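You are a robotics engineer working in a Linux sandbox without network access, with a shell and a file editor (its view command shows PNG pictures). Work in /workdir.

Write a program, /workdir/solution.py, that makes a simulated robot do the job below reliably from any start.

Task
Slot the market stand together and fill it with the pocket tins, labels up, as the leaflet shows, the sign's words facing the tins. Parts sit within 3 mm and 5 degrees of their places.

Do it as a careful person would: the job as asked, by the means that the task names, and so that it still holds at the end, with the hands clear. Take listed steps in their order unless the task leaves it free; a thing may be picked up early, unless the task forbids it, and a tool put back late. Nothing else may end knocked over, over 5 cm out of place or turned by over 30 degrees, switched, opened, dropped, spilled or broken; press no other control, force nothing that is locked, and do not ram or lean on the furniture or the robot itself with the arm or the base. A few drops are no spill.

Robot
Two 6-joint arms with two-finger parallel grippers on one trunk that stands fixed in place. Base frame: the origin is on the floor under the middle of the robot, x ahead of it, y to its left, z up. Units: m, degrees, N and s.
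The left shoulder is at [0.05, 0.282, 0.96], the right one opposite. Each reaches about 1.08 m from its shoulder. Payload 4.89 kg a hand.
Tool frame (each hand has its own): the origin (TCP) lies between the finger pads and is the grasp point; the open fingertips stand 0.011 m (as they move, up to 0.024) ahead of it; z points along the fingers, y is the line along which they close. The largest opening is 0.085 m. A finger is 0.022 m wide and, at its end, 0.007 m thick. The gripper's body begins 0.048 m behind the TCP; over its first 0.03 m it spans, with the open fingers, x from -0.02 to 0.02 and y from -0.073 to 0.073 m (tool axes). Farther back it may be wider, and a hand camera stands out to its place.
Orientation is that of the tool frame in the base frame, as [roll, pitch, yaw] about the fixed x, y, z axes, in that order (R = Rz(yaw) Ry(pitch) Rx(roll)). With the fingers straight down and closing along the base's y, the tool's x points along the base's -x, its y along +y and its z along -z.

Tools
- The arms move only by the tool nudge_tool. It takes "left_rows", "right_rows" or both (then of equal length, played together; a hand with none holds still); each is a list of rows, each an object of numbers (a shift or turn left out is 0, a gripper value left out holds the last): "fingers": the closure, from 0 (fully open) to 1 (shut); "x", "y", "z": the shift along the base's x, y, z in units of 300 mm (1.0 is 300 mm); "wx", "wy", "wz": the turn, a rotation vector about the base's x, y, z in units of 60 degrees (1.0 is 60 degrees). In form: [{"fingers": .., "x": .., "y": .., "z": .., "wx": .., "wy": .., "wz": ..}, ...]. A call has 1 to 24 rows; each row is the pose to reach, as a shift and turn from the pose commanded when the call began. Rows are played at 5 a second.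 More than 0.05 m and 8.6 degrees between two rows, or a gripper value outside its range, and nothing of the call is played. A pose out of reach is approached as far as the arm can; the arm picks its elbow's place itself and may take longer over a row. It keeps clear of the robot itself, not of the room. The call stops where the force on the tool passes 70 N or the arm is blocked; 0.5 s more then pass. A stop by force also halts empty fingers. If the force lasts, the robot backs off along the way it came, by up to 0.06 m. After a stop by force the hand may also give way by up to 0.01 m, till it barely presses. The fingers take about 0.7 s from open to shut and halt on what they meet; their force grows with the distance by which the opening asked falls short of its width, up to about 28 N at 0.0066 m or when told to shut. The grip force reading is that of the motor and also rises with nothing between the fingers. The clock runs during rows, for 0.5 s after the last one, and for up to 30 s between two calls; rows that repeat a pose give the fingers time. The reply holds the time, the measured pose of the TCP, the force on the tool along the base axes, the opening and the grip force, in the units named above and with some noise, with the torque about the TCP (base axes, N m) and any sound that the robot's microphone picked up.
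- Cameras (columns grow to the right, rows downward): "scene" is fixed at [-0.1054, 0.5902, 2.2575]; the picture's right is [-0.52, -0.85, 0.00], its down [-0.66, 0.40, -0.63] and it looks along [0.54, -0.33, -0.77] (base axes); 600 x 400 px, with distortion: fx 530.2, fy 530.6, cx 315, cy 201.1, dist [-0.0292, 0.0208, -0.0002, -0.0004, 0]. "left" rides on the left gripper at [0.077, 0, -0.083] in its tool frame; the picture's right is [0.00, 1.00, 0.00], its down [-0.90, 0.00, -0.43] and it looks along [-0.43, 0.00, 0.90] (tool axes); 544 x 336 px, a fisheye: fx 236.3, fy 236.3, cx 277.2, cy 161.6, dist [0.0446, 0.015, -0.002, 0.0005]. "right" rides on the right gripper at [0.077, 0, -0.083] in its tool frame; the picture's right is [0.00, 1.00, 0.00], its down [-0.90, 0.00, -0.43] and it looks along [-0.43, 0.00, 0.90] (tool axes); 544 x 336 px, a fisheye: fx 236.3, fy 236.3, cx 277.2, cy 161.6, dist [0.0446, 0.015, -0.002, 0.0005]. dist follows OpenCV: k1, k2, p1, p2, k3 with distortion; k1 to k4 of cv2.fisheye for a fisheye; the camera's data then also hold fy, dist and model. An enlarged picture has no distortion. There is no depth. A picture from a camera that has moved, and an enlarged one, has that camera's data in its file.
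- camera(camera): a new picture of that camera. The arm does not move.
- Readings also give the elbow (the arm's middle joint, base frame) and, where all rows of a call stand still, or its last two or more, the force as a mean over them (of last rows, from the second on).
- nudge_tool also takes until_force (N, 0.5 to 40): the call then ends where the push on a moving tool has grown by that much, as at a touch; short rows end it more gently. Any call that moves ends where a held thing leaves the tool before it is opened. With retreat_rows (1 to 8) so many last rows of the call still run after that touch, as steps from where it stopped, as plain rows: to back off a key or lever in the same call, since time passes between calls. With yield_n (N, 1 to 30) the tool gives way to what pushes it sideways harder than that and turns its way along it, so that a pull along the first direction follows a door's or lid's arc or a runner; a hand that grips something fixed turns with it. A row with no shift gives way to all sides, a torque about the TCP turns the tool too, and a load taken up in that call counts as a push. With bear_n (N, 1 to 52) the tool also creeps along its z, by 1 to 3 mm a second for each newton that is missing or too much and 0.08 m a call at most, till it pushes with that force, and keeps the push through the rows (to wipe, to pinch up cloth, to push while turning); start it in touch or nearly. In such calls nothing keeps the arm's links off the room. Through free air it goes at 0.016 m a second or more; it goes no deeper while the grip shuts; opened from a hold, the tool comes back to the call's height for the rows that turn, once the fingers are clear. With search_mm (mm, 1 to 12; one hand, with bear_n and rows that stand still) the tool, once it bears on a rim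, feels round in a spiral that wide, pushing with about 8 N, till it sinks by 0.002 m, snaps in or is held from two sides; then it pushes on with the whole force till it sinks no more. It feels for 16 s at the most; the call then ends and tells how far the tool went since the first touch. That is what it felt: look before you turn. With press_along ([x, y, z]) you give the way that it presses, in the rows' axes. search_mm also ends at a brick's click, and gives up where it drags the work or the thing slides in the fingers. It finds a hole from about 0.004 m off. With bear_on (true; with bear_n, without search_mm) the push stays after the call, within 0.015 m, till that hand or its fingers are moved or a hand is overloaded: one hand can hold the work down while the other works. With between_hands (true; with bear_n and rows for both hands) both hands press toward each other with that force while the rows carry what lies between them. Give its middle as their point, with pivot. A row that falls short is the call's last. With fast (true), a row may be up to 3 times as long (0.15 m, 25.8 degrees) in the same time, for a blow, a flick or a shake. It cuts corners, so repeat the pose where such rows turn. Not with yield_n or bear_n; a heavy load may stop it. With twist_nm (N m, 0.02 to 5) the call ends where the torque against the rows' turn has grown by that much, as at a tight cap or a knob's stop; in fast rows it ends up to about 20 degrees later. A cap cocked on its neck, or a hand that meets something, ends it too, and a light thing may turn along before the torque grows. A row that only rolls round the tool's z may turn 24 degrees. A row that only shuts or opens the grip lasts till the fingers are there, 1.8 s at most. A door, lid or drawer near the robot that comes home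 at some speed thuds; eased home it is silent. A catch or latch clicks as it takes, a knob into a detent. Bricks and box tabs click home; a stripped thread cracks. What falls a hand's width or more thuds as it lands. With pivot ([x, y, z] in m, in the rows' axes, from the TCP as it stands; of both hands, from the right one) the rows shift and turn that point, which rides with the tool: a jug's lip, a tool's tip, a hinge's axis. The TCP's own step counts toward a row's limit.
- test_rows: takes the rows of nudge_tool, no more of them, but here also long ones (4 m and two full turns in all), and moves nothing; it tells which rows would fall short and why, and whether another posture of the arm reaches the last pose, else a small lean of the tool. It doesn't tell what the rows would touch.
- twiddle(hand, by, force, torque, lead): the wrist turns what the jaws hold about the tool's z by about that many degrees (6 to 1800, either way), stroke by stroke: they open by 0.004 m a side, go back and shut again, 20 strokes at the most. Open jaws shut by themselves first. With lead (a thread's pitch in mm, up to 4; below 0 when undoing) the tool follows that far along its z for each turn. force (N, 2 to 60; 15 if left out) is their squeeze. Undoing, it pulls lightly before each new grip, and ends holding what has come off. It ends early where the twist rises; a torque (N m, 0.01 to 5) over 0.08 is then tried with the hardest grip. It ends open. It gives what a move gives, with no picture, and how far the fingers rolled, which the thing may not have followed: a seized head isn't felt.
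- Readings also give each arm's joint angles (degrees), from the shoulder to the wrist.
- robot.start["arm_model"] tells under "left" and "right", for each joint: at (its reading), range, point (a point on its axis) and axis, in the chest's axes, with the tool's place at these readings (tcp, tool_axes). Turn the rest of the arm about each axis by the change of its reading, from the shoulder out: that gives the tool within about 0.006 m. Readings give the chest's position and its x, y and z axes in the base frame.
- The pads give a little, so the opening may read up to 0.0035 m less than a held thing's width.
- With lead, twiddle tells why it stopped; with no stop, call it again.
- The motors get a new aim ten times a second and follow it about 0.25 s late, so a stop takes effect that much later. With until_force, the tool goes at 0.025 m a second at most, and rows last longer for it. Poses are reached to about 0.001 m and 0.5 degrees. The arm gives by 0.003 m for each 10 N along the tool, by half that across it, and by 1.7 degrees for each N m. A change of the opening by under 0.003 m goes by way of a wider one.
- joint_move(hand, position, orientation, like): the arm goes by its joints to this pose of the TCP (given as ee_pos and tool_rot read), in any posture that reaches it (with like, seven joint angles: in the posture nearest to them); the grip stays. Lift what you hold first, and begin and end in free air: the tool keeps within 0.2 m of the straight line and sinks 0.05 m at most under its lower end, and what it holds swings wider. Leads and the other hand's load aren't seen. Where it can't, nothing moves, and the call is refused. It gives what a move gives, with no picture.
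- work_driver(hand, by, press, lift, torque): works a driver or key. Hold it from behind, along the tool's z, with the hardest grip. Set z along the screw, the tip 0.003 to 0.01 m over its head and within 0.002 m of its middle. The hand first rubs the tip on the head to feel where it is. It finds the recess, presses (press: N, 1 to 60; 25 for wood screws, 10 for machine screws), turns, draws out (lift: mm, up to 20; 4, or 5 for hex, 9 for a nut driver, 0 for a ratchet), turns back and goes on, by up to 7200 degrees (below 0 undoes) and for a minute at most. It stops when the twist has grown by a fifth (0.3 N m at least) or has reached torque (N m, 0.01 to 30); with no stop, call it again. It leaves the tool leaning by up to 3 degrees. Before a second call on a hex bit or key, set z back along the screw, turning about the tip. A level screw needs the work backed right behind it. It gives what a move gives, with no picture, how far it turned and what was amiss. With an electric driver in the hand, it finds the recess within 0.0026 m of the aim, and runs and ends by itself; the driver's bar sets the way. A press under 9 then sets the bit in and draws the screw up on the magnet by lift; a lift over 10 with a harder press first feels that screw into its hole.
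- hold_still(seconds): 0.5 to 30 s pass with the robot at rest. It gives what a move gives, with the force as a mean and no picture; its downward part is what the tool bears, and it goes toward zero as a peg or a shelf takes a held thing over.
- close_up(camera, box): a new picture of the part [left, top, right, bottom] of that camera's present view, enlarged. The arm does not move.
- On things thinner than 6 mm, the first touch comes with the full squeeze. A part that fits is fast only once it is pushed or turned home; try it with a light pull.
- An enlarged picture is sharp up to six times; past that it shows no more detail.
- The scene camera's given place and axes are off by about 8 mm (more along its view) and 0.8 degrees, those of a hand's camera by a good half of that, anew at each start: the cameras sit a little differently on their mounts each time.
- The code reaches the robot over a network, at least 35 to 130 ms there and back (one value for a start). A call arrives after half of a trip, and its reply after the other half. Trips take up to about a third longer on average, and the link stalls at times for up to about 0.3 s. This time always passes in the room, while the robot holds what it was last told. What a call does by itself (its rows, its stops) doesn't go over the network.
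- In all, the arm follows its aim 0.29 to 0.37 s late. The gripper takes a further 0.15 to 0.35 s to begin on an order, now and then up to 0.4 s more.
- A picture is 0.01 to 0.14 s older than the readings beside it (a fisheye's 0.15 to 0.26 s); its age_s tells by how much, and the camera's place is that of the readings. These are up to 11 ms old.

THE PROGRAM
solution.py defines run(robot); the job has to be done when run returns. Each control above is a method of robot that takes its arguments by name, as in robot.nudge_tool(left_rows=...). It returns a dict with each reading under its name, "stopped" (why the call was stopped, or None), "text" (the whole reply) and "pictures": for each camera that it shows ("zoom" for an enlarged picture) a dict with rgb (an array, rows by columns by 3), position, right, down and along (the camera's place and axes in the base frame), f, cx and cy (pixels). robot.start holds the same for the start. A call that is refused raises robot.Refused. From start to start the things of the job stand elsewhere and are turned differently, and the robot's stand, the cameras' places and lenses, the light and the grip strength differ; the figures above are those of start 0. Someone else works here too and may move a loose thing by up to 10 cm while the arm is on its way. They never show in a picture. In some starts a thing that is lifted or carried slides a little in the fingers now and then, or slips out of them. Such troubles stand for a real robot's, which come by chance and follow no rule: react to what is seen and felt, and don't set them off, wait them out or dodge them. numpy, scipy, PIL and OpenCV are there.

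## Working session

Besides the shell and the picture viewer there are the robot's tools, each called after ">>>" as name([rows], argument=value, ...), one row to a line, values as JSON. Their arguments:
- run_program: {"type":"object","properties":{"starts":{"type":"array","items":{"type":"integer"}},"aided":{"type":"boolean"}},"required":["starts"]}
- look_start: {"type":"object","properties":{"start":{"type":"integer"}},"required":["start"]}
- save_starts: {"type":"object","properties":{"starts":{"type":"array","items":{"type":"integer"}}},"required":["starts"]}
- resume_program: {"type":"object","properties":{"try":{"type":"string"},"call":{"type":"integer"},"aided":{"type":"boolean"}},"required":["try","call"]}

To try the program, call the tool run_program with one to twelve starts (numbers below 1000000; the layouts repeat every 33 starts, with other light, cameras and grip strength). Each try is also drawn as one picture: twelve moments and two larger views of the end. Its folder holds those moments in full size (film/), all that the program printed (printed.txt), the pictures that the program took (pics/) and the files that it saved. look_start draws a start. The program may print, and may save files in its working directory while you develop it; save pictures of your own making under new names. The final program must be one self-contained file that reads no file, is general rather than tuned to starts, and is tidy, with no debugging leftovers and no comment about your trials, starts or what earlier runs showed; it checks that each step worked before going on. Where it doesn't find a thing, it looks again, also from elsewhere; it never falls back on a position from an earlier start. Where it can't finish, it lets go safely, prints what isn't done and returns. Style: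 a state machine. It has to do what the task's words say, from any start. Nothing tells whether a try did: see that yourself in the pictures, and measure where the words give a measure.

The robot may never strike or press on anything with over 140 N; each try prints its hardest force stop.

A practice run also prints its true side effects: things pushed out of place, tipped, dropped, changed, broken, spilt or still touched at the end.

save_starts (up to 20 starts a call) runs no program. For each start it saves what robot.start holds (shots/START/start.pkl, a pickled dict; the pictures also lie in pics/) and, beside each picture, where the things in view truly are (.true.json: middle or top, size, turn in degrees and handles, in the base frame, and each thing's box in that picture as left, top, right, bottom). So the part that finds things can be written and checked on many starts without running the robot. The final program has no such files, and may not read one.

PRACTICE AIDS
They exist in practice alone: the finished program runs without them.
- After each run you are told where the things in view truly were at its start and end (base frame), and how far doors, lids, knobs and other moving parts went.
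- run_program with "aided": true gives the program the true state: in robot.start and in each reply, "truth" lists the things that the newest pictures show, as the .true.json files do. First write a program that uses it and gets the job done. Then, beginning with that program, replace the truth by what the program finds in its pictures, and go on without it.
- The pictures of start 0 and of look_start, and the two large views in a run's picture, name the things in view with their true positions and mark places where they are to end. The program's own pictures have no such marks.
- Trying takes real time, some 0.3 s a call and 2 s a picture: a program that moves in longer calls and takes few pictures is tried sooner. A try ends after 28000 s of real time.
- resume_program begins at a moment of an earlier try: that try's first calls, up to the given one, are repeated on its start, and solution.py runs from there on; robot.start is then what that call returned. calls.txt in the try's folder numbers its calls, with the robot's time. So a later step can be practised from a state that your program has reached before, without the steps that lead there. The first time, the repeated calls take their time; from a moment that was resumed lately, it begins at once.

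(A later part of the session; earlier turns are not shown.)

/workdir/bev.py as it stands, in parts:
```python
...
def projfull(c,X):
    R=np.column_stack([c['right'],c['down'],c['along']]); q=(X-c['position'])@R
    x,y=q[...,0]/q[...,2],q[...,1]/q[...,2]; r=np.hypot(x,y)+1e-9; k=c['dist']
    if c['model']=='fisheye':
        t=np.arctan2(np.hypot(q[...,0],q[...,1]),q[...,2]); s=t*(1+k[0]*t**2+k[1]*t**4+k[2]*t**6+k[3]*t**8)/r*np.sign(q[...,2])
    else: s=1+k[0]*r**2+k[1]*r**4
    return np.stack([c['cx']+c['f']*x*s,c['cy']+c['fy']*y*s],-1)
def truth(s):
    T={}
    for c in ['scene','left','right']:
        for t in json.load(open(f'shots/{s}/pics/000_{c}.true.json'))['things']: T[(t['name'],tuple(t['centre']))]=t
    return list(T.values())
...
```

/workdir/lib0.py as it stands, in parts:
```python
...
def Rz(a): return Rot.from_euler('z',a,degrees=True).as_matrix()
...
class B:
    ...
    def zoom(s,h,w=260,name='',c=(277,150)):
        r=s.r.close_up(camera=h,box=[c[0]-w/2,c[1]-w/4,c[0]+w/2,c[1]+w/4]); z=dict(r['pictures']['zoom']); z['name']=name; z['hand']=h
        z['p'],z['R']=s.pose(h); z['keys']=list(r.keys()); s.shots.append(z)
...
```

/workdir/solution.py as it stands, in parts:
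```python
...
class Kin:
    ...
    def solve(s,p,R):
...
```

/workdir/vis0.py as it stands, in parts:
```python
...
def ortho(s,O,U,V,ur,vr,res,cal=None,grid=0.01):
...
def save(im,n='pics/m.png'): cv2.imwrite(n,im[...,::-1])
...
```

View /workdir/pics/m.png

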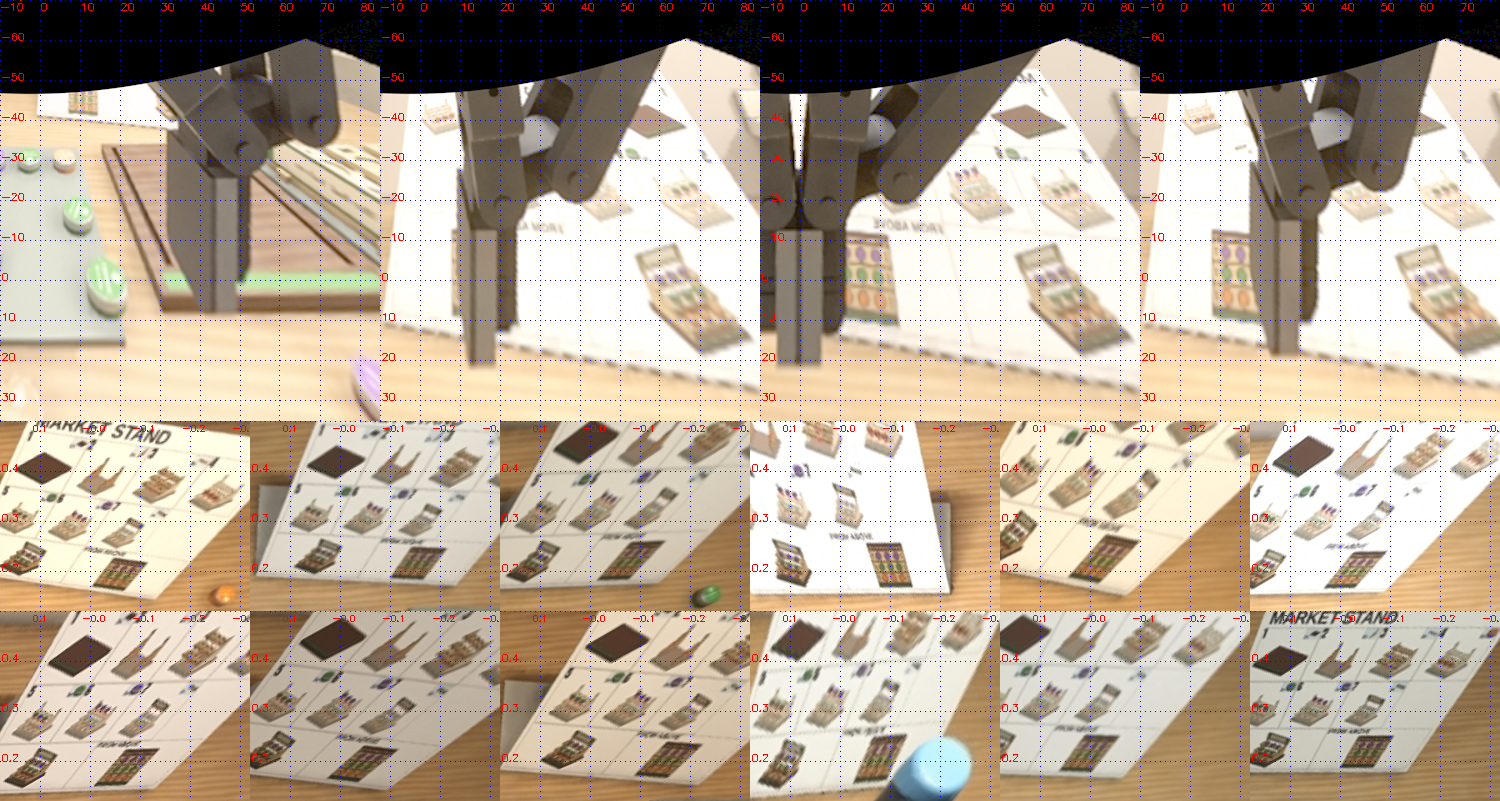

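```bash
mkdir -p /workdir/src; cd /workdir; cat > src/a_geometry.py <<'E'
"""Slot the market stand together and fill it with the pocket tins.

The job follows the leaflet: two sides, three shelves, the calendula, comfrey
and lavender tins from the lowest shelf up, and last the sign.

Things are found by fitting their edges to enlarged pictures of the hand
cameras. Poses are 4 x 4 matrices in the desk frame: its origin is the middle
of the plinth's top, x points to the back of the stand, y to the left, z up.
"""
import itertools

import cv2
import numpy as np
from scipy.optimize import least_squares
from scipy.spatial.transform import Rotation

MM = 0.001
UP = np.array([0.0, 0.0, 1.0])

# The kit's dimensions.
DESK_Z = -22 * MM
MAT_Z = -13 * MM
GROOVE_X, GROOVE_Y, GROOVE_DEPTH = 7 * MM, 98 * MM, 12 * MM
TABS = [(-71 * MM, 34 * MM), (-13 * MM, 64 * MM), (45 * MM, 94 * MM)]  # along a side, tread height
TAB_HEIGHT = 13 * MM
FORK_X, FORK_TOP, SIGN_SEAT = 87 * MM, 152 * MM, 120 * MM
POCKETS = (-60 * MM, 0.0, 60 * MM)
POCKET_FLOOR = 7 * MM
ROW_COLOURS = ("calendula", "comfrey", "lavender")


# ---------------------------------------------------------------- poses

def shift(x=0.0, y=0.0, z=0.0):
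    pose = np.eye(4)
    pose[:3, 3] = x, y, z
    return pose


def turn(axes, degrees):
    pose = np.eye(4)
    pose[:3, :3] = Rotation.from_euler(axes, degrees, degrees=True).as_matrix()
    return pose


def twist(vector):
    """The pose of a shift (first three numbers) and a rotation vector (last three)."""
    pose = shift(*vector[:3])
    pose[:3, :3] = cv2.Rodrigues(np.array(vector[3:], float))[0]
    return pose


def inverse(pose):
    result = np.eye(4)
    result[:3, :3] = pose[:3, :3].T
    result[:3, 3] = -pose[:3, :3].T @ pose[:3, 3]
    return result


def carry(pose, points):
    return np.asarray(points) @ pose[:3, :3].T + pose[:3, 3]


def placed(pose, position):
    """The same orientation at another position."""
    result = pose.copy()
    result[:3, 3] = position
    return result


def rotation_between(start, end):
    return Rotation.from_matrix(end[:3, :3] @ start[:3, :3].T).as_rotvec()


def gap_between(a, b):
    """Distance and angle (degrees) between two poses."""
    return np.linalg.norm(a[:3, 3] - b[:3, 3]), np.degrees(np.linalg.norm(rotation_between(a, b)))


def heading_of(pose):
    """The turn about the vertical, read from the y axis."""
    return np.degrees(np.arctan2(-pose[0, 1], pose[1, 1]))


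def tilt_of(pose):
    return np.degrees(np.arccos(np.clip(pose[2, 2], -1, 1)))


def wrap(degrees):
    return (degrees + 180) % 360 - 180


def hand_pose(heading, tilt):
    """Fingers down, leaning by tilt toward the heading; the camera trails behind."""
    return turn("yz", [180 - tilt, heading])


# ---------------------------------------------------------------- models of the things

def boxes_mm(*boxes):
    """Boxes given as (x0, x1, y0, y1, z0, z1) in mm, as an array of low and high corners."""
    return np.sort(np.array(boxes, float).reshape(-1, 3, 2), axis=2).transpose(0, 2, 1) * MM


def skin(boxes, spacing):
    """Points that cover the faces of the boxes."""
    points = []
    for low, high in boxes:
        axes = [np.linspace(a, b, int(np.ceil((b - a) / spacing)) + 1) for a, b in zip(low, high)]
        grid = np.stack(np.meshgrid(*axes), -1).reshape(-1, 3)
        points.append(grid[((grid == low) | (grid == high)).any(1)])
    return np.vstack(points)


def polyline(corners, facing=(0, 0, 0), closed=True):
    """Samples (point, tangent, facing) along straight edges between corners given in mm."""
    corners = np.array(corners, float) * MM
    samples = []
    for a, b in list(zip(corners, np.roll(corners, -1, 0)))[:None if closed else -1]:
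        length = np.linalg.norm(b - a)
        if length > 5 * MM:
            count = int(np.clip(length / (3 * MM), 3, 30))
            for part in np.linspace(2 * MM / length, 1 - 2 * MM / length, count):
                samples.append([a + part * (b - a), (b - a) / length, facing])
    return samples


def rectangle(x0, x1, y0, y1, z, facing=(0, 0, 1)):
    return polyline([(x0, y0, z), (x1, y0, z), (x1, y1, z), (x0, y1, z)], facing)


def circle(x, z, radius, count, rise=1.0, outward=0.0):
    samples = []
    for angle in np.arange(count) * 2 * np.pi / count:
        out = np.array([np.cos(angle), np.sin(angle), 0])
        samples.append([(radius * out + (x, 0, z)) * MM, np.cross(UP, out), rise * UP + outward * out])
    return samples


def board(outline, thickness):
    """The edges of an upright board with this outline (x, z)."""
    half = thickness / 2
    samples = [s for y in (-half, half) for s in polyline([(x, y, z) for x, z in outline])]
    return samples + [s for x, z in outline for s in polyline([(x, -half, z), (x, half, z)], closed=False)]


class Shape:
    """A thing's visible edges, and boxes that stand for its bulk."""

    def __init__(self, name, samples, boxes, grip_width=0.0, round_=False):
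        self.name, self.boxes, self.grip_width, self.round = name, boxes, grip_width, round_
        self.points, self.tangents, self.facings = np.array(samples, float).transpose(1, 0, 2)
        self.skin = skin(boxes, 8 * MM)
        self.middle = (self.skin.min(0) + self.skin.max(0)) / 2


def plinth_shape():
    samples = rectangle(-118, 118, -118, 118, 0) + rectangle(-114, -100, -110, 110, 0)
    samples += rectangle(-92.7, 106.7, 93.05, 102.95, 0) + rectangle(-92.7, 106.7, -102.95, -93.05, 0)
    return Shape("plinth", samples, boxes_mm((-118, 118, -118, 118, -22, 0)))


def side_shape():
    outline, boxes = [(-99, 1)], []
    for (x, z), front in zip(np.array(TABS) / MM, (-99, -41, 17)):
        outline += [(front, z), (x - 10, z), (x - 10, z + 10), (x - 8, z + 13), (x + 8, z + 13),
                    (x + 10, z + 10), (x + 10, z), (front + 58, z)]
        boxes += [(front, 99, -4.5, 4.5, 0, z), (x - 9, x + 9, -4.5, 4.5, 0, z + 13)]
    outline += [(75, 152), (82, 152), (83.3, 148), (83.3, 132), (90.7, 132), (90.7, 148), (92, 152),
                (99, 152), (99, 1)]
    boxes += [(75, 99, -4.5, 4.5, 0, 132), (75, 82.5, -4.5, 4.5, 130, 152), (91.5, 99, -4.5, 4.5, 130, 152)]
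    return Shape("side", board(outline, 9), boxes_mm(*boxes), 9 * MM)


def shelf_shape():
    samples = rectangle(-114, 114, -26, 26, 11, (0, 0, 0)) + rectangle(-114, 114, -26, 26, 0, (0, 0, 0))
    samples += rectangle(-103.2, -92.8, -10.6, 10.6, 11) + rectangle(92.8, 103.2, -10.6, 10.6, 11)
    for x in POCKETS:
        samples += circle(x / MM, 11, 21.2, 28)
    return Shape("shelf", samples, boxes_mm((-114, 114, -26, 26, 0, 11)), 52 * MM)


def sign_shape():
    outline = [(-114, 1), (-114, 62), (114, 62), (114, 1), (103.3, 1), (103.3, 13), (92.7, 13), (92.7, 1),
               (-92.7, 1), (-92.7, 13), (-103.3, 13), (-103.3, 1)]
    face = (0, -1, 0)
    samples = board(outline, 6) + polyline([(-80.5, -3, 19), (80.5, -3, 19), (80.5, -3, 55), (-80.5, -3, 55)], face)
    boxes = boxes_mm((-114, 114, -3, 3, 13, 62), (-92.7, 92.7, -3, 3, 0, 14),
                     (-114, -103.3, -3, 3, 0, 14), (103.3, 114, -3, 3, 0, 14))
    return Shape("sign", samples, boxes, 6 * MM)


def tin_shape():
    samples = circle(0, 19, 18.6, 48) + circle(0, 0.5, 19.6, 24, -0.15, 1.0)
    boxes = boxes_mm((-20, 20, -9, 9, 0, 19), (-9, 9, -20, 20, 0, 19), (-16, 16, -16, 16, 0, 19))
    return Shape("tin", samples, boxes, 40 * MM, round_=True)


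PLINTH, SIDE, SHELF, SIGN, TIN = plinth_shape(), side_shape(), shelf_shape(), sign_shape(), tin_shape()


def fingertip(opening):
    """How far the fingertips stand ahead of the TCP."""
    return np.sqrt(0.0572 ** 2 - (opening / 2 - 0.006) ** 2) - 0.0331


def gripper_boxes(opening):
    tip, gap = fingertip(opening) / MM, opening / 2 / MM
    boxes = [(-20, 20, -40, 40, -78, -48), (-40, 40, -45, 45, -200, -78)]
    for s in (-1, 1):
        boxes += [(-11, 11, s * gap, s * (gap + 7), tip - 36, tip),
                  (-8, 8, s * (gap + 7), s * (gap + 12), tip - 36, tip - 8),
                  (-18, 18, s * gap, s * (gap + 16), -60, tip - 33),
                  (-14, 14, s * gap, s * (gap + 31), -60, tip - 41),
                  (-20, 20, s * 30, s * max(62, gap + 31), -90, -46)]
    return boxes_mm(*boxes)


CAMERA_BOX = boxes_mm((40, 97, -22, 22, -108, -68))


def hidden(eye, points, solids):
    """Which points a solid, given as (pose, boxes), hides from the eye."""
    result = np.zeros(len(points), bool)
    for pose, boxes in solids:
        back = inverse(pose)
        origin = carry(back, eye)
        rays = (carry(back, points) - origin)[:, None] + 1e-12
        a, b = (boxes[:, 0] + 0.3 * MM - origin) / rays, (boxes[:, 1] - 0.3 * MM - origin) / rays
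        enter, leave = np.minimum(a, b).max(2), np.maximum(a, b).min(2)
        result |= ((enter < leave) & (enter < 1) & (leave > 0)).any(1)
    return result


def clearance(points, solids, enough=0.03):
    """The least distance from the points to the solids; negative inside them."""
    least = enough
    for pose, boxes in solids:
        local = carry(inverse(pose), points)
        near = local[((local > boxes[:, 0].min(0) - least) & (local < boxes[:, 1].max(0) + least)).all(1)]
        if len(near):
            beyond = np.maximum(boxes[:, 0] - near[:, None], near[:, None] - boxes[:, 1])
            distance = np.linalg.norm(np.maximum(beyond, 0), axis=2) + np.minimum(beyond.max(2), 0)
            least = min(least, distance.min())
    return least


E
cat > src/b_vision.py <<'E'
# ---------------------------------------------------------------- seeing

CONTRAST = np.array([[1 / 3, 1 / 3, 1 / 3], [1.0, -1.0, 0.0], [0.0, 0.8, -0.8]], np.float32)
EDGE_MIN = 0.035
BINS = 8


def camera_pose(picture):
    u, _, v = np.linalg.svd(np.column_stack([picture["right"], picture["down"], picture["along"]]))
    pose = shift(*picture["position"])
    pose[:3, :3] = u @ v
    return pose


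def distort(picture, rays):
    """The pixels at which a camera with a real lens shows rays given in its own axes."""
    k = picture["dist"]
    off_axis = np.hypot(rays[..., 0], rays[..., 1]) + 1e-9
    if picture["model"] == "fisheye":
        t = np.arctan2(off_axis, rays[..., 2])
        radius = t * (1 + k[0] * t ** 2 + k[1] * t ** 4 + k[2] * t ** 6 + k[3] * t ** 8)
    else:
        t = np.minimum(off_axis / np.maximum(rays[..., 2], 1e-6), 2)
        radius = t * (1 + k[0] * t ** 2 + k[1] * t ** 4)
    scale = (radius / off_axis)[..., None] * (picture["f"], picture["fy"])
    return rays[..., :2] * scale + (picture["cx"], picture["cy"])


def sample(image, pixels):
    pixels = pixels.astype(np.float32)
    return cv2.remap(image, pixels[..., 0], pixels[..., 1], cv2.INTER_LINEAR, borderMode=cv2.BORDER_REPLICATE)


class View:
    """An enlarged picture, with the camera's and the hand's poses when it was taken."""

    def __init__(self, picture, tool, eye, opening):
        self.rgb = np.asarray(picture["rgb"])
        self.f, self.centre = picture["f"], np.array([picture["cx"], picture["cy"]])
        self.tool, self.camera, self.opening = tool, tool @ eye, opening
        self.image = cv2.GaussianBlur(self.rgb.astype(np.float32) @ CONTRAST.T, (0, 0), 0.8)
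        self.size = np.array(self.rgb.shape[1::-1])

    def project(self, points):
        local = carry(inverse(self.camera), points)
        depth = np.maximum(local[..., 2], 1e-3)
        return self.centre + self.f * local[..., :2] / depth[..., None], depth

    def shows(self, points, solids=(), border=4):
        pixels, depth = self.project(points)
        inside = ((pixels > border) & (pixels < self.size - 1 - border)).all(1) & (depth > 0.015)
        fingers = gripper_boxes(self.opening) + np.array([-1, 1])[:, None] * 1.5 * MM
        return inside & ~hidden(self.camera[:3, 3], points, [(self.tool, fingers), *solids])

    def colours(self, points):
        return sample(self.rgb, self.project(points)[0][None])[0].astype(float)

    def edges(self, shape, pose, solids=()):
        """The samples of a shape that should show: indices, pixels, unit normals and pixels per metre."""
        points = carry(pose, shape.points)
        sight = self.camera[:3, 3] - points
        sight /= np.linalg.norm(sight, axis=1, keepdims=True)
        facing = np.sum(shape.facings @ pose[:3, :3].T * sight, 1)
        tangents = shape.tangents @ pose[:3, :3].T
        own = [] if shape.round else [(pose, shape.boxes)]
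        index = np.flatnonzero(self.shows(points, [*own, *solids])
                               & ((facing > 0.12) | ~shape.facings.any(1))
                               & (np.abs(np.sum(tangents * sight, 1)) < 0.97))
        pixels, depth = self.project(points[index])
        along = self.project(points[index] + 1e-4 * tangents[index])[0] - pixels
        along /= np.linalg.norm(along, axis=1, keepdims=True) + 1e-12
        return index, pixels, along[:, ::-1] * (-1, 1), self.f / depth

    def match(self, shape, pose, reach, solids=()):
        """For each sample that should show, the picture's edge within reach (m) across it."""
        index, pixels, normals, scale = self.edges(shape, pose, solids)
        if not len(index):
            return index, pixels, normals, np.zeros(0), scale
        span = np.clip(reach * scale, 1.5, 30)[:, None]
        steps = np.arange(-np.ceil(span.max()) - 1, np.ceil(span.max()) + 1.1, 0.5)
        line = pixels[:, None] + steps[:, None] * normals[:, None]
        aside = 1.5 * normals[:, None, ::-1] * (1, -1)
        before, on, after = (sample(self.image, line + k * aside) for k in (-1, 0, 1))
        profile = (before + on + after) / 3
        across = np.linalg.norm(profile[:, 2:] - profile[:, :-2], axis=2)
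        lengthwise = np.linalg.norm(after - before, axis=2)[:, 1:-1] / 3
        light = profile[..., 0].mean(1, keepdims=True) + 25
        a, b, c, steps = across[:, :-2], across[:, 1:-1], across[:, 2:], steps[2:-2]
        peak = (b >= a) & (b > c) & (b > 2 * lengthwise[:, 1:-1]) & (b > EDGE_MIN * light) & (np.abs(steps) <= span)
        merit = np.where(peak, np.sqrt(b / light) * np.exp(-(steps / span) ** 2), 0)
        best = np.arange(len(index)), merit.argmax(1)
        offset = steps[best[1]] + 0.25 * (a - c)[best] / np.minimum((a - 2 * b + c)[best], -1e-6)
        strength = np.where(peak[best], (b / light)[best], 0)
        offset = np.where(peak[best], offset, 0)
        return index, pixels + offset[:, None] * normals, normals, strength, scale

    def edge_maps(self, radius):
        """How much more than its surroundings each pixel lies near an edge, for each edge direction."""
        gx, gy = (cv2.Sobel(self.image, cv2.CV_32F, *d, scale=0.125) for d in ((1, 0), (0, 1)))
        xx, yy, xy = (gx * gx).sum(2), (gy * gy).sum(2), (gx * gy).sum(2)
        power = np.hypot(xx - yy, 2 * xy) / (cv2.blur(self.image[..., 0], (9, 9)) + 25) ** 2
        strength, direction = power / (power + (2 * EDGE_MIN) ** 2), np.arctan2(2 * xy, xx - yy) / 2
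        disc = cv2.getStructuringElement(cv2.MORPH_ELLIPSE, (2 * radius + 1,) * 2)
        maps = []
        for k in range(BINS):
            near = cv2.dilate((strength * np.cos(direction - k * np.pi / BINS) ** 10).astype(np.float32), disc)
            near = cv2.GaussianBlur(near, (0, 0), 0.6 * radius)
            maps.append(near - 0.7 * cv2.blur(near, (10 * radius + 1,) * 2))
        return np.array(maps)


class Fit:
    """A pose, the share of the expected edges that the pictures bear out, and how many they are."""

    def __init__(self, pose, shares, count):
        self.pose, self.shares, self.count = pose, shares, count
        self.support = min(shares, default=0.0)

    def good(self, support=0.55, count=25):
        return self.support >= support and self.count >= count


def fit_pose(shape, pose, views, sigma, reach=3 * MM, solids=()):
    """Refine a pose. Sigma is how far it may be off: three shifts (mm) and three turns (degrees), in its own axes."""
    stiffness = np.diag(1 / (np.r_[np.array(sigma[:3]) * MM, np.radians(sigma[3:])] + 1e-7) ** 2)
    prior, change = pose, np.zeros(6)
    for reach in np.geomspace(reach, 0.7 * MM, max(3, int(2.5 * np.log2(reach / (0.35 * MM))))):
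        matches = [view.match(shape, pose, reach, solids) for view in views]
        for _ in range(3):
            lhs, rhs = stiffness.copy(), -stiffness @ change
            for view, (index, found, normals, strength, scale) in zip(views, matches):
                to_camera = inverse(view.camera) @ pose
                local = carry(to_camera, shape.points[index])
                flat = local[:, :2] / local[:, 2:]
                error = np.sum((view.centre + view.f * flat - found) * normals, 1)
                pull = np.c_[normals, -np.sum(normals * flat, 1)] * (view.f / local[:, 2:]) @ to_camera[:3, :3]
                jacobian = np.c_[pull, np.cross(shape.points[index], pull)]
                noise = np.maximum(0.5, 0.15 * MM * scale)
                weight = np.minimum(strength / (3 * EDGE_MIN), 1) / (3 * noise) ** 2
                weight /= 1 + (error / np.maximum(noise, 0.35 * reach * scale)) ** 2
                lhs += jacobian.T @ (weight[:, None] * jacobian)
                rhs -= jacobian.T @ (weight * error)
            change += np.linalg.solve(lhs, rhs)
            pose = prior @ twist(change)
    return judge_pose(shape, pose, views, solids)


def judge_pose(shape, pose, views, solids=()):
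    shares, count = [], 0
    for view in views:
        index, found, _, strength, scale = view.match(shape, pose, 0.8 * MM, solids)
        error = np.linalg.norm(view.project(carry(pose, shape.points[index]))[0] - found, axis=1)
        borne_out = (strength > 0) & (error < np.maximum(1.2, 0.6 * MM * scale))
        count += borne_out.sum()
        if len(index) >= 12:
            shares.append(borne_out.mean())
    return Fit(pose, shares, count)


def scan(shape, turns, views, low, high, step, count, solids=()):
    """The likeliest poses of a shape: each of the given poses is tried at all x, y between low and high."""
    xs, ys = np.arange(low[0], high[0] + step, step), np.arange(low[1], high[1] + step, step)
    grid = np.stack([*np.meshgrid(xs, ys, indexing="ij"), np.zeros((len(xs), len(ys)))], -1).reshape(-1, 3)
    scores = np.zeros((len(turns), len(grid)), np.float32)
    for view in views:
        axes, centre = view.camera[:3, :3], grid.mean(0) + turns[0][:3, 3]
        maps = view.edge_maps(max(1, round(0.6 * step * view.f / np.linalg.norm(centre - view.camera[:3, 3]))))
        moves = (grid @ axes).astype(np.float32)
        for score, pose in zip(scores, turns):
            points = carry(pose, shape.points)
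            eye = view.camera[:3, 3] - grid.mean(0)
            facing = np.sum(shape.facings @ pose[:3, :3].T * (eye - points), 1)
            own = [] if shape.round else [(pose, shape.boxes)]
            index = np.flatnonzero(~hidden(eye, points, own) & (facing >= 0))
            index = index[np.linspace(0, len(index) - 1, min(len(index), 90)).astype(int)]
            local = carry(inverse(view.camera), points[index]).astype(np.float32)
            for point, along in zip(local, shape.tangents[index] @ pose[:3, :3].T @ axes):
                x, y, z = (moves + point).T
                z = np.maximum(z, 1e-3)
                u, v = x / z, y / z
                direction = np.arctan2(along[0] - u * along[2], v * along[2] - along[1])
                k = np.rint(direction * (BINS / np.pi)).astype(int) % BINS
                u, v = np.rint(u * view.f + view.centre[0]).astype(int), np.rint(v * view.f + view.centre[1]).astype(int)
                inside = (u >= 0) & (u < view.size[0]) & (v >= 0) & (v < view.size[1])
                score += maps[k, v * inside, u * inside] * inside / len(index)
    best = scores.max(0).reshape(len(xs), len(ys))
    peaks = np.flatnonzero((best == cv2.dilate(best, np.ones((5, 5), np.uint8))) & (best > 0))
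    peaks = peaks[np.argsort(-best.ravel()[peaks])][:count]
    return [shift(*grid[i]) @ turns[scores[:, i].argmax()] for i in peaks]


def spot_plinth(pictures):
    """Rough poses of the plinth in the base frame, best first, from whole pictures of any cameras."""
    cell, half = 4 * MM, 36
    xs, ys = np.arange(0.15, 1.3, cell), np.arange(-1.0, 1.0, cell)
    px, py = np.meshgrid(*[np.arange(-half, half + 1) * cell] * 2, indexing="ij")
    templates = []
    for heading in range(-70, 71, 4):
        x, y = np.moveaxis(np.stack([px, py], -1) @ turn("z", heading)[:2, :2], -1, 0)
        stripe = (abs(x + 0.107) < 0.007) & (abs(y) < 0.11)
        flanks = (abs(x + 0.107) < 0.03) & (abs(y) < 0.13) & ~((abs(x + 0.107) < 0.012) & (abs(y) < 0.115))
        top = (abs(x - 0.01) < 0.1) & (abs(y) < 0.11)
        around = (abs(x) < 0.14) & (abs(y) < 0.14) & ((abs(x) > 0.125) | (abs(y) > 0.125))
        grooves = (abs(x - GROOVE_X) < 0.1) & (abs(abs(y) - GROOVE_Y) < 0.005)
        green = stripe / stripe.sum() - flanks / flanks.sum()
        light = around / around.sum() - 0.5 * top / top.sum() - 0.5 * grooves / grooves.sum()
        templates.append((heading, np.float32(np.dstack([green, 0.25 * light]))))
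    features = []
    for picture in pictures:
        r, g, b = np.moveaxis(cv2.GaussianBlur(np.float32(picture["rgb"]), (0, 0), 0.7) + 8, 2, 0)
        light = np.log((r + g + b) / np.median(r + g + b))
        features.append(np.dstack([np.clip(8 * (g - np.maximum(r, b)) / g, 0, 1), np.clip(light, -1.2, 0.3)]))
    found = []
    for z in np.arange(0.66, 0.87, 0.025):
        plane = np.stack([*np.meshgrid(xs, ys, indexing="ij"), np.full((len(xs), len(ys)), z)], -1)
        above = 0
        for picture, feature in zip(pictures, features):
            pixels = distort(picture, carry(inverse(camera_pose(picture)), plane))
            inside = ((pixels >= 0) & (pixels < feature.shape[1::-1])).all(2)
            above = above + sample(feature, pixels) * inside[..., None]
        for heading, template in templates:
            _, score, _, (j, i) = cv2.minMaxLoc(cv2.matchTemplate(np.float32(above), template, cv2.TM_CCORR))
            found.append((score, shift(xs[i + half], ys[j + half], z) @ turn("z", heading)))
    found.sort(key=lambda item: -item[0])
    distinct = []
    for _, pose in found:
        if all(gap_between(pose, other)[0] > 0.08 for other in distinct):
            distinct.append(pose)
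    return distinct[:3]


E
cat > mk.sh <<'E'
#!/bin/bash
# mk.sh [dev file ...] : build solution.py from src, with development hooks appended
cd /workdir; cat src/[a-z]_*.py > core.py; cat core.py "$@" > solution.py; python3 -m py_compile solution.py
E
chmod +x mk.sh; ./mk.sh; cat > t_spot.py <<'E'
from core import *
import pickle,time
from bev import truth
for s in range(40):
    d=pickle.load(open(f'shots/{s}/start.pkl','rb')); P=[t for t in truth(s) if t['name']=='stand plinth'][0]
    t=time.time(); c=spot_plinth(list(d['pictures'].values()))
    e=(c[0][:3,3]-P['centre']-[0,0,.011])*1e3
    print(s,e.round(),round(heading_of(c[0])-P['yaw']-90),'%.1fs'%(time.time()-t),end=' | ' if s%3!=2 else '\n')
E
python3 t_spot.py
```

```text
0 [ 4.  2. -2.] 2 13.7s | 1 [ 0. -2. -2.] 2 13.1s | 2 [ 16. -26. -27.] 2 12.8s
3 [ 12.   6. -27.] 2 12.8s | 4 [ 0.  8. -2.] 2 14.6s | 5 [ 0.  5. -2.] 1 14.0s
6 [ 0. -2. -2.] -2 12.6s | 7 [-20.  28.  23.] 2 12.4s | 8 [-6. 20. -2.] 2 12.6s
9 [ 20. -10. -27.] 2 12.7s | 10 [-6. 16. -2.] 2 12.8s | 11 [-20.  32.  23.] 2 12.6s
12 [ 2.  4. -2.] 2 12.4s | 13 [-16.   6.  23.] 2 12.9s | 14 [  1. -16.  -2.] -1 12.9s
15 [ 2. -4. -2.] 2 13.1s | 16 [ 0. -4. -2.] 2 12.9s | 17 [ 1. -4. -2.] -1 12.8s
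18 [-4. 10. 23.] -2 12.4s | 19 [-4. -2. -2.] 2 12.4s | 20 [ 4. -4. -2.] -2 12.4s
21 [  8. -12. -27.] 2 12.7s | 22 [ 4. 10. -2.] 2 12.7s | 23 [ 0.  2. -2.] -2 12.6s
24 [ -2. -10.  -2.] -2 12.5s | 25 [ 4. -2. -2.] 2 12.5s | 26 [  0. -10.  -2.] 2 12.5s
27 [ 42. -46. -52.] 2 12.4s | 28 [ 2. -6. -2.] 2 12.3s | 29 [ 16. -18. -27.] 2 12.3s
30 [ 1.  0. -2.] -1 12.7s | 31 [-4. -6. -2.] -2 12.7s | 32 [-10.   0.  23.] 2 12.5s
33 [ -4. -10.  -2.] -2 12.6s | 34 [ 0.  6. -2.] -2 12.6s | 35 [-12.  18.  23.] -2 12.3s
36 [-4. -6. -2.] -2 12.4s | 37 [ 0. -4. -2.] 2 12.6s | 38 [-32.  13.  48.] 1 12.4s
39 [ 0. -2. -2.] 2 12.6s | 
```

```bash
cd /workdir; sed -i 's/cell, half = 4 \* MM, 36/cell, half = 5 * MM, 29/; s/range(-70, 71, 4)/range(-70, 71, 5)/' src/b_vision.py; ./mk.sh; cat > dv.py <<'E'
from core import *
import pickle,time
np.set_printoptions(precision=2,suppress=True,linewidth=200)
def ps(T): return '%s rpy %s'%((T[:3,3]*1e3).round(1),Rotation.from_matrix(T[:3,:3]).as_euler('xyz',degrees=True).round(2))
def overlay(view,items,solids=(),sc=1):
    im=cv2.resize(view.rgb,None,fx=sc,fy=sc,interpolation=cv2.INTER_CUBIC) if sc!=1 else view.rgb.copy()
    for shape,pose in items:
        index,found,_,st,scale=view.match(shape,pose,0.8*MM,solids); px=view.project(carry(pose,shape.points[index]))[0]
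        ok=(st>0)&(np.linalg.norm(px-found,axis=1)<np.maximum(1.2,.6*MM*scale))
        for p,o in zip(px,ok): cv2.circle(im,tuple((((p+.5)*sc-.5)*16).astype(int)),18,(0,80,255) if o else (255,0,0),-1,cv2.LINE_AA,4)
    return im[::-1,::-1]
def sheet(ims,cols,name='pics/m.png',sc=1):
    ims=[cv2.resize(np.ascontiguousarray(i),None,fx=sc,fy=sc,interpolation=cv2.INTER_AREA) for i in ims]
    while len(ims)%cols: ims.append(ims[0]*0)
    cv2.imwrite(name,np.vstack([np.hstack(ims[i:i+cols]) for i in range(0,len(ims),cols)])[...,::-1])
E
cat > t_fit.py <<'E'
from dv import *
S=pickle.load(open('runs/006_start0/shots.pkl','rb')); H=pickle.load(open('cal0.pkl','rb'))
mount=shift(.077,0,-.083); mount[:3,:3]=np.column_stack([[0,1,0],[-.9024,0,-.4309],[-.4309,0,.9024]])
V=[]
for s in S:
    P,c=H[s['hand']]; desk=shift(*P[:3])@turn('z',np.degrees(P[3]))
    V.append(View(s,inverse(desk)@camera_pose(s)@inverse(mount),mount@twist(c[:6]),0.085))
ims=[]
t=time.time(); C=scan(SIDE,[shift(z=MAT_Z)@turn('z',a) for a in range(-12,13,3)],[V[9],V[11]],(-.12,-.55),(.12,-.25),4*MM,8); print(time.time()-t)
F=[fit_pose(SIDE,c,[V[9],V[11]],(5,5,5,.5,.2,3),4*MM) for c in C]; print(time.time()-t)
for c,f in zip(C,F): print(ps(c),'->',ps(f.pose),np.round(f.shares,2),f.count)
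sol=[(f.pose,SIDE.boxes) for f in F[:2]]
for vs in ([6],[7,8],[9],[10],[11],[12],[6,7,8,9,10,11,12]):
    f=fit_pose(SIDE,max(F[:2],key=lambda f:f.pose[1,3]).pose,[V[i] for i in vs],(5,5,5,2,2,3),3*MM,[min(sol,key=lambda s:s[0][1,3])]); print(vs,ps(f.pose),np.round(f.shares,2),f.count)
ims+=[overlay(V[i],[(SIDE,f.pose)]) for i in (10,11,7)]
t=time.time(); C=scan(SHELF,[shift(z=-5*MM)@turn('z',a) for a in range(-12,13,3)],[V[16],V[17]],(-.12,.15),(.12,.5),4*MM,6); print(time.time()-t)
F=[fit_pose(SHELF,c,[V[16],V[17]],(5,5,5,1,1,3),4*MM) for c in C]
for c,f in zip(C,F): print(ps(c),'->',ps(f.pose),np.round(f.shares,2),f.count)
ims+=[overlay(V[17],[(SHELF,f.pose) for f in F[:3]])]
f=fit_pose(SIGN,shift(-.017,.163,MAT_Z)@turn('z',-2),[V[14],V[15]],(5,5,5,2,1,3),3*MM); print(ps(f.pose),f.shares); ims+=[overlay(V[14],[(SIGN,f.pose)])]
f=fit_pose(SIGN,shift(-.017,.163,MAT_Z)@turn('z',-2),[V[18],V[17]],(5,5,5,2,1,3),3*MM); print(ps(f.pose),f.shares)
f=fit_pose(TIN,shift(-.109,-.170,MAT_Z),[V[13]],(5,5,5,5,5,0),3*MM); print(ps(f.pose),f.shares); ims+=[overlay(V[13],[(TIN,f.pose)])]
sheet(ims,3)
E
python3 t_fit.py
```

```text
0.9632501602172852
1.4369666576385498
[   0. -370.  -13.] rpy [0. 0. 0.] -> [  -1.1 -369.8  -13.1] rpy [ 0.09 -0.07  0.02] [0.86 0.87] 671
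[   0. -422.  -13.] rpy [0. 0. 0.] -> [  -1.  -421.7  -13.2] rpy [ 0.19 -0.07  0.03] [0.83 0.93] 576
[ -40. -370.  -13.] rpy [0. 0. 0.] -> [ -40.8 -369.9  -13. ] rpy [-0.02  0.03  0.01] [0.24 0.22] 179
[ -40. -422.  -13.] rpy [0. 0. 0.] -> [ -41.1 -421.8  -13.2] rpy [-0.02 -0.13  0.05] [0.21 0.23] 158
[ -20. -422.  -13.] rpy [0. 0. 0.] -> [ -19.3 -420.9  -10.3] rpy [-0.21  0.03 -1.12] [0.17 0.18] 123
[ -20. -370.  -13.] rpy [ 0.  0. -3.] -> [ -19.8 -368.9  -11.1] rpy [-0.61  0.   -2.84] [0.11 0.14] 99
[  20. -366.  -13.] rpy [0. 0. 6.] -> [  18.6 -366.3  -13.9] rpy [0.06 0.01 5.74] [0.12 0.21] 122
[  40. -370.  -13.] rpy [0. 0. 0.] -> [  38.9 -369.9  -12.9] rpy [ 0.04 -0.   -0.05] [0.22 0.26] 161
[6] [  -1.1 -371.   -13.8] rpy [ 0.02 -0.01 -0.05] [0.83] 259
[7, 8] [  -1.4 -370.7  -13.3] rpy [ 0.15  0.12 -0.02] [0.91 0.9 ] 269
[9] [  -0.8 -370.3  -13.6] rpy [-0.05 -0.14 -0.04] [0.88] 344
[10] [  -0.4 -370.5  -12.9] rpy [-0.32 -0.44 -0.19] [0.95] 282
[11] [  -1.1 -369.6  -13.5] rpy [0.09 0.1  0.11] [0.85] 330
[12] [  -1.3 -370.   -13.9] rpy [-0.03  0.25 -0.12] [0.97] 280
[6, 7, 8, 9, 10, 11, 12] [  -1.4 -370.   -12.9] rpy [ 0.03  0.09 -0.01] [0.75 0.91 0.9  0.87 0.92 0.86 0.94] 1705
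0.8641469478607178
[ -8. 390.  -5.] rpy [ 0.  0. -3.] -> [ -6.6 389.4  -4.7] rpy [-0.19  0.04 -2.39] [0.97 0.99] 473
[ -8. 310.  -5.] rpy [ 0.  0. -3.] -> [ -9.8 311.6  -4.7] rpy [-0.17  0.06 -2.4 ] [0.98 0.87] 446
[-12. 234.  -5.] rpy [ 0.  0. -3.] -> [-13.  233.8  -4.7] rpy [ 0.13  0.09 -2.43] [0.88 0.95] 462
[-72. 314.  -5.] rpy [ 0.  0. -3.] -> [-69.9 314.1  -4.5] rpy [-0.19  0.06 -2.39] [0.57 0.43] 200
[ 52. 310.  -5.] rpy [ 0.  0. -3.] -> [ 49.8 309.1  -4.5] rpy [-0.18  0.17 -2.4 ] [0.41 0.48] 196
[ 12. 310.  -5.] rpy [ 0.  0. -3.] -> [ 11.3 310.7  -4.5] rpy [-0.27  0.04 -2.4 ] [0.3  0.29] 139
[-17.2 163.7 -13.6] rpy [-0.42  0.5  -1.75] [np.float64(0.8953488372093024), np.float64(0.9578947368421052)]
[-16.3 163.3 -13.3] rpy [ 0.29 -0.04 -2.38] [np.float64(0.8372093023255814), np.float64(0.8571428571428571)]
[-109.5 -168.8  -15.6] rpy [-0.46  0.01 -0.  ] [np.float64(1.0)]
```

View /workdir/pics/m.png

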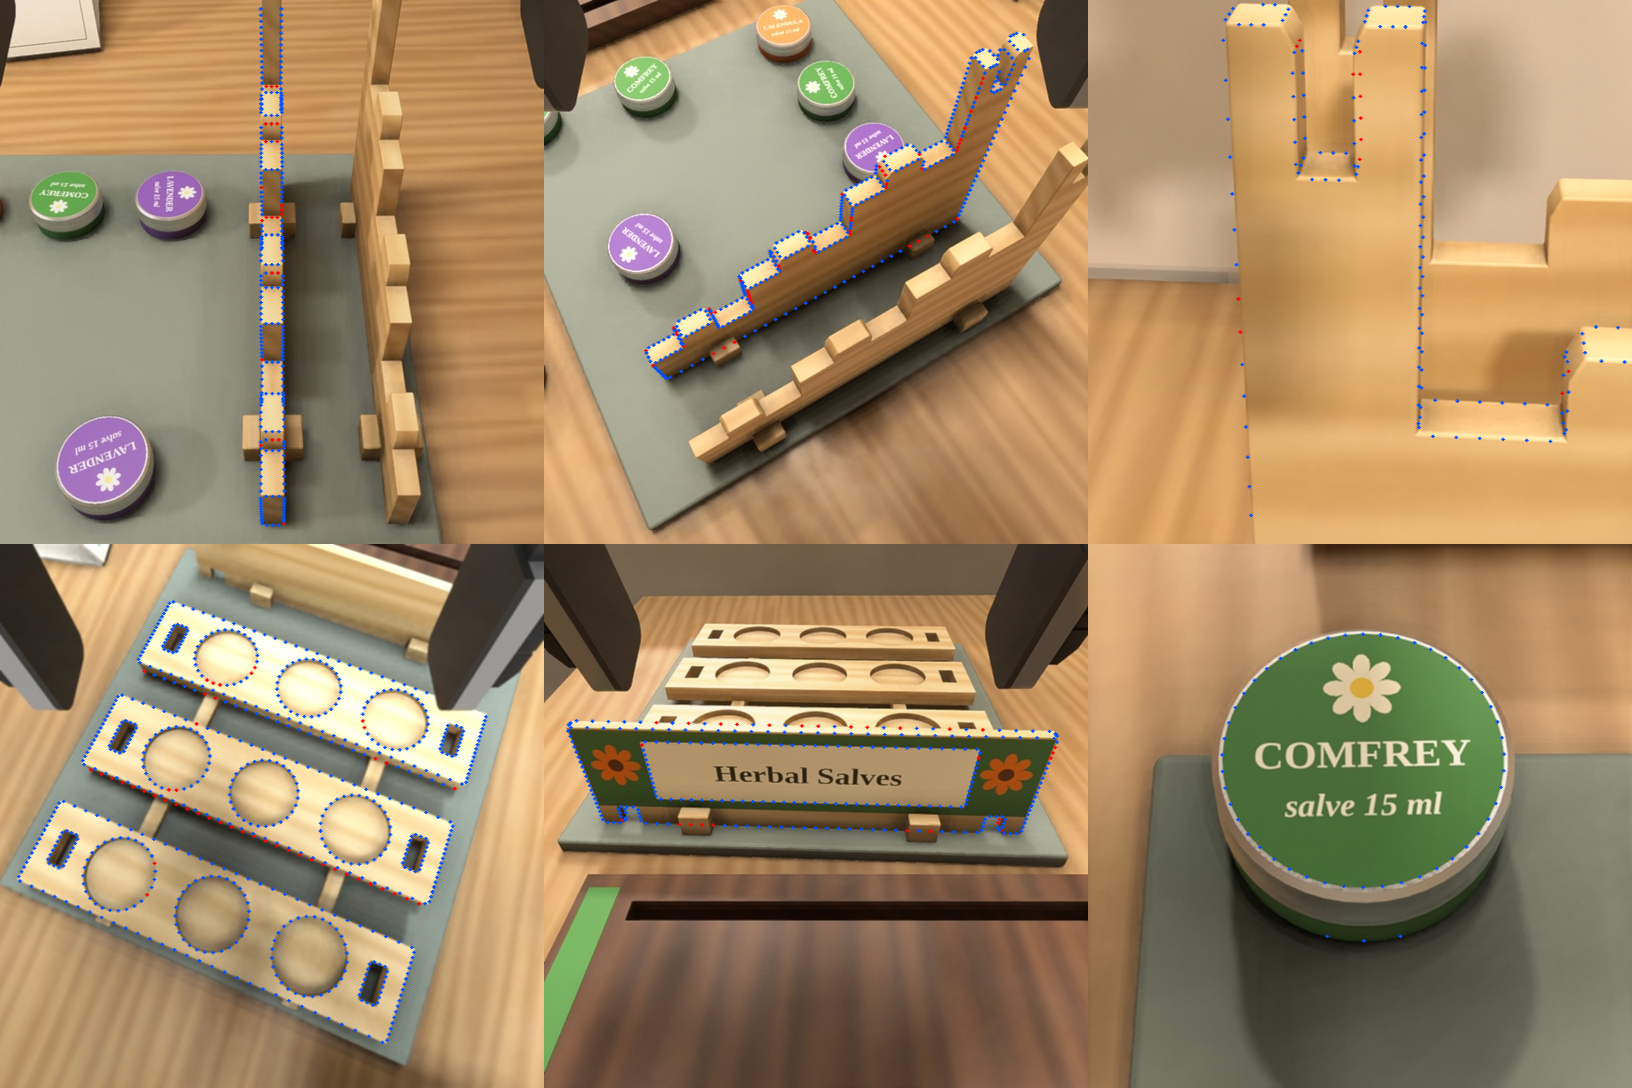

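```bash
cd /workdir; python3 - <<'E'
from vis0 import *
import json
H=pickle.load(open('cal0.pkl','rb')); c=H['right'][1]; cl=H['left'][1]
D='runs/007_start0/pics/'; import glob
f=sorted(glob.glob(D+'*zoom.png'))[1]; j=json.load(open(f[:-3]+'json')); j['rgb']=cv2.imread(f)[...,::-1].copy()
a=ortho(j,[0.84,0.0008,0.749],[0,-1,0],[1,0,0],(.12,.48),(-.16,.16),0.0005,c,0.02)
b=ortho(S[12],[0.84,0.0008,0.749],[0,-1,0],[1,0,0],(.30,.48),(-.16,.16),0.0005,c,0.02)
R=Rz(-2.3)
d=ortho(S[19],[0.8272,0.3132,0.749],-R[:,1],R[:,0],(-.14,.2),(-.16,.16),0.0005,cl,0.02)
h=min(x.shape[0] for x in (a,b,d)); save(np.hstack([d[:h],a[:h],b[:h]]))
E
```

```text
(no output)
```

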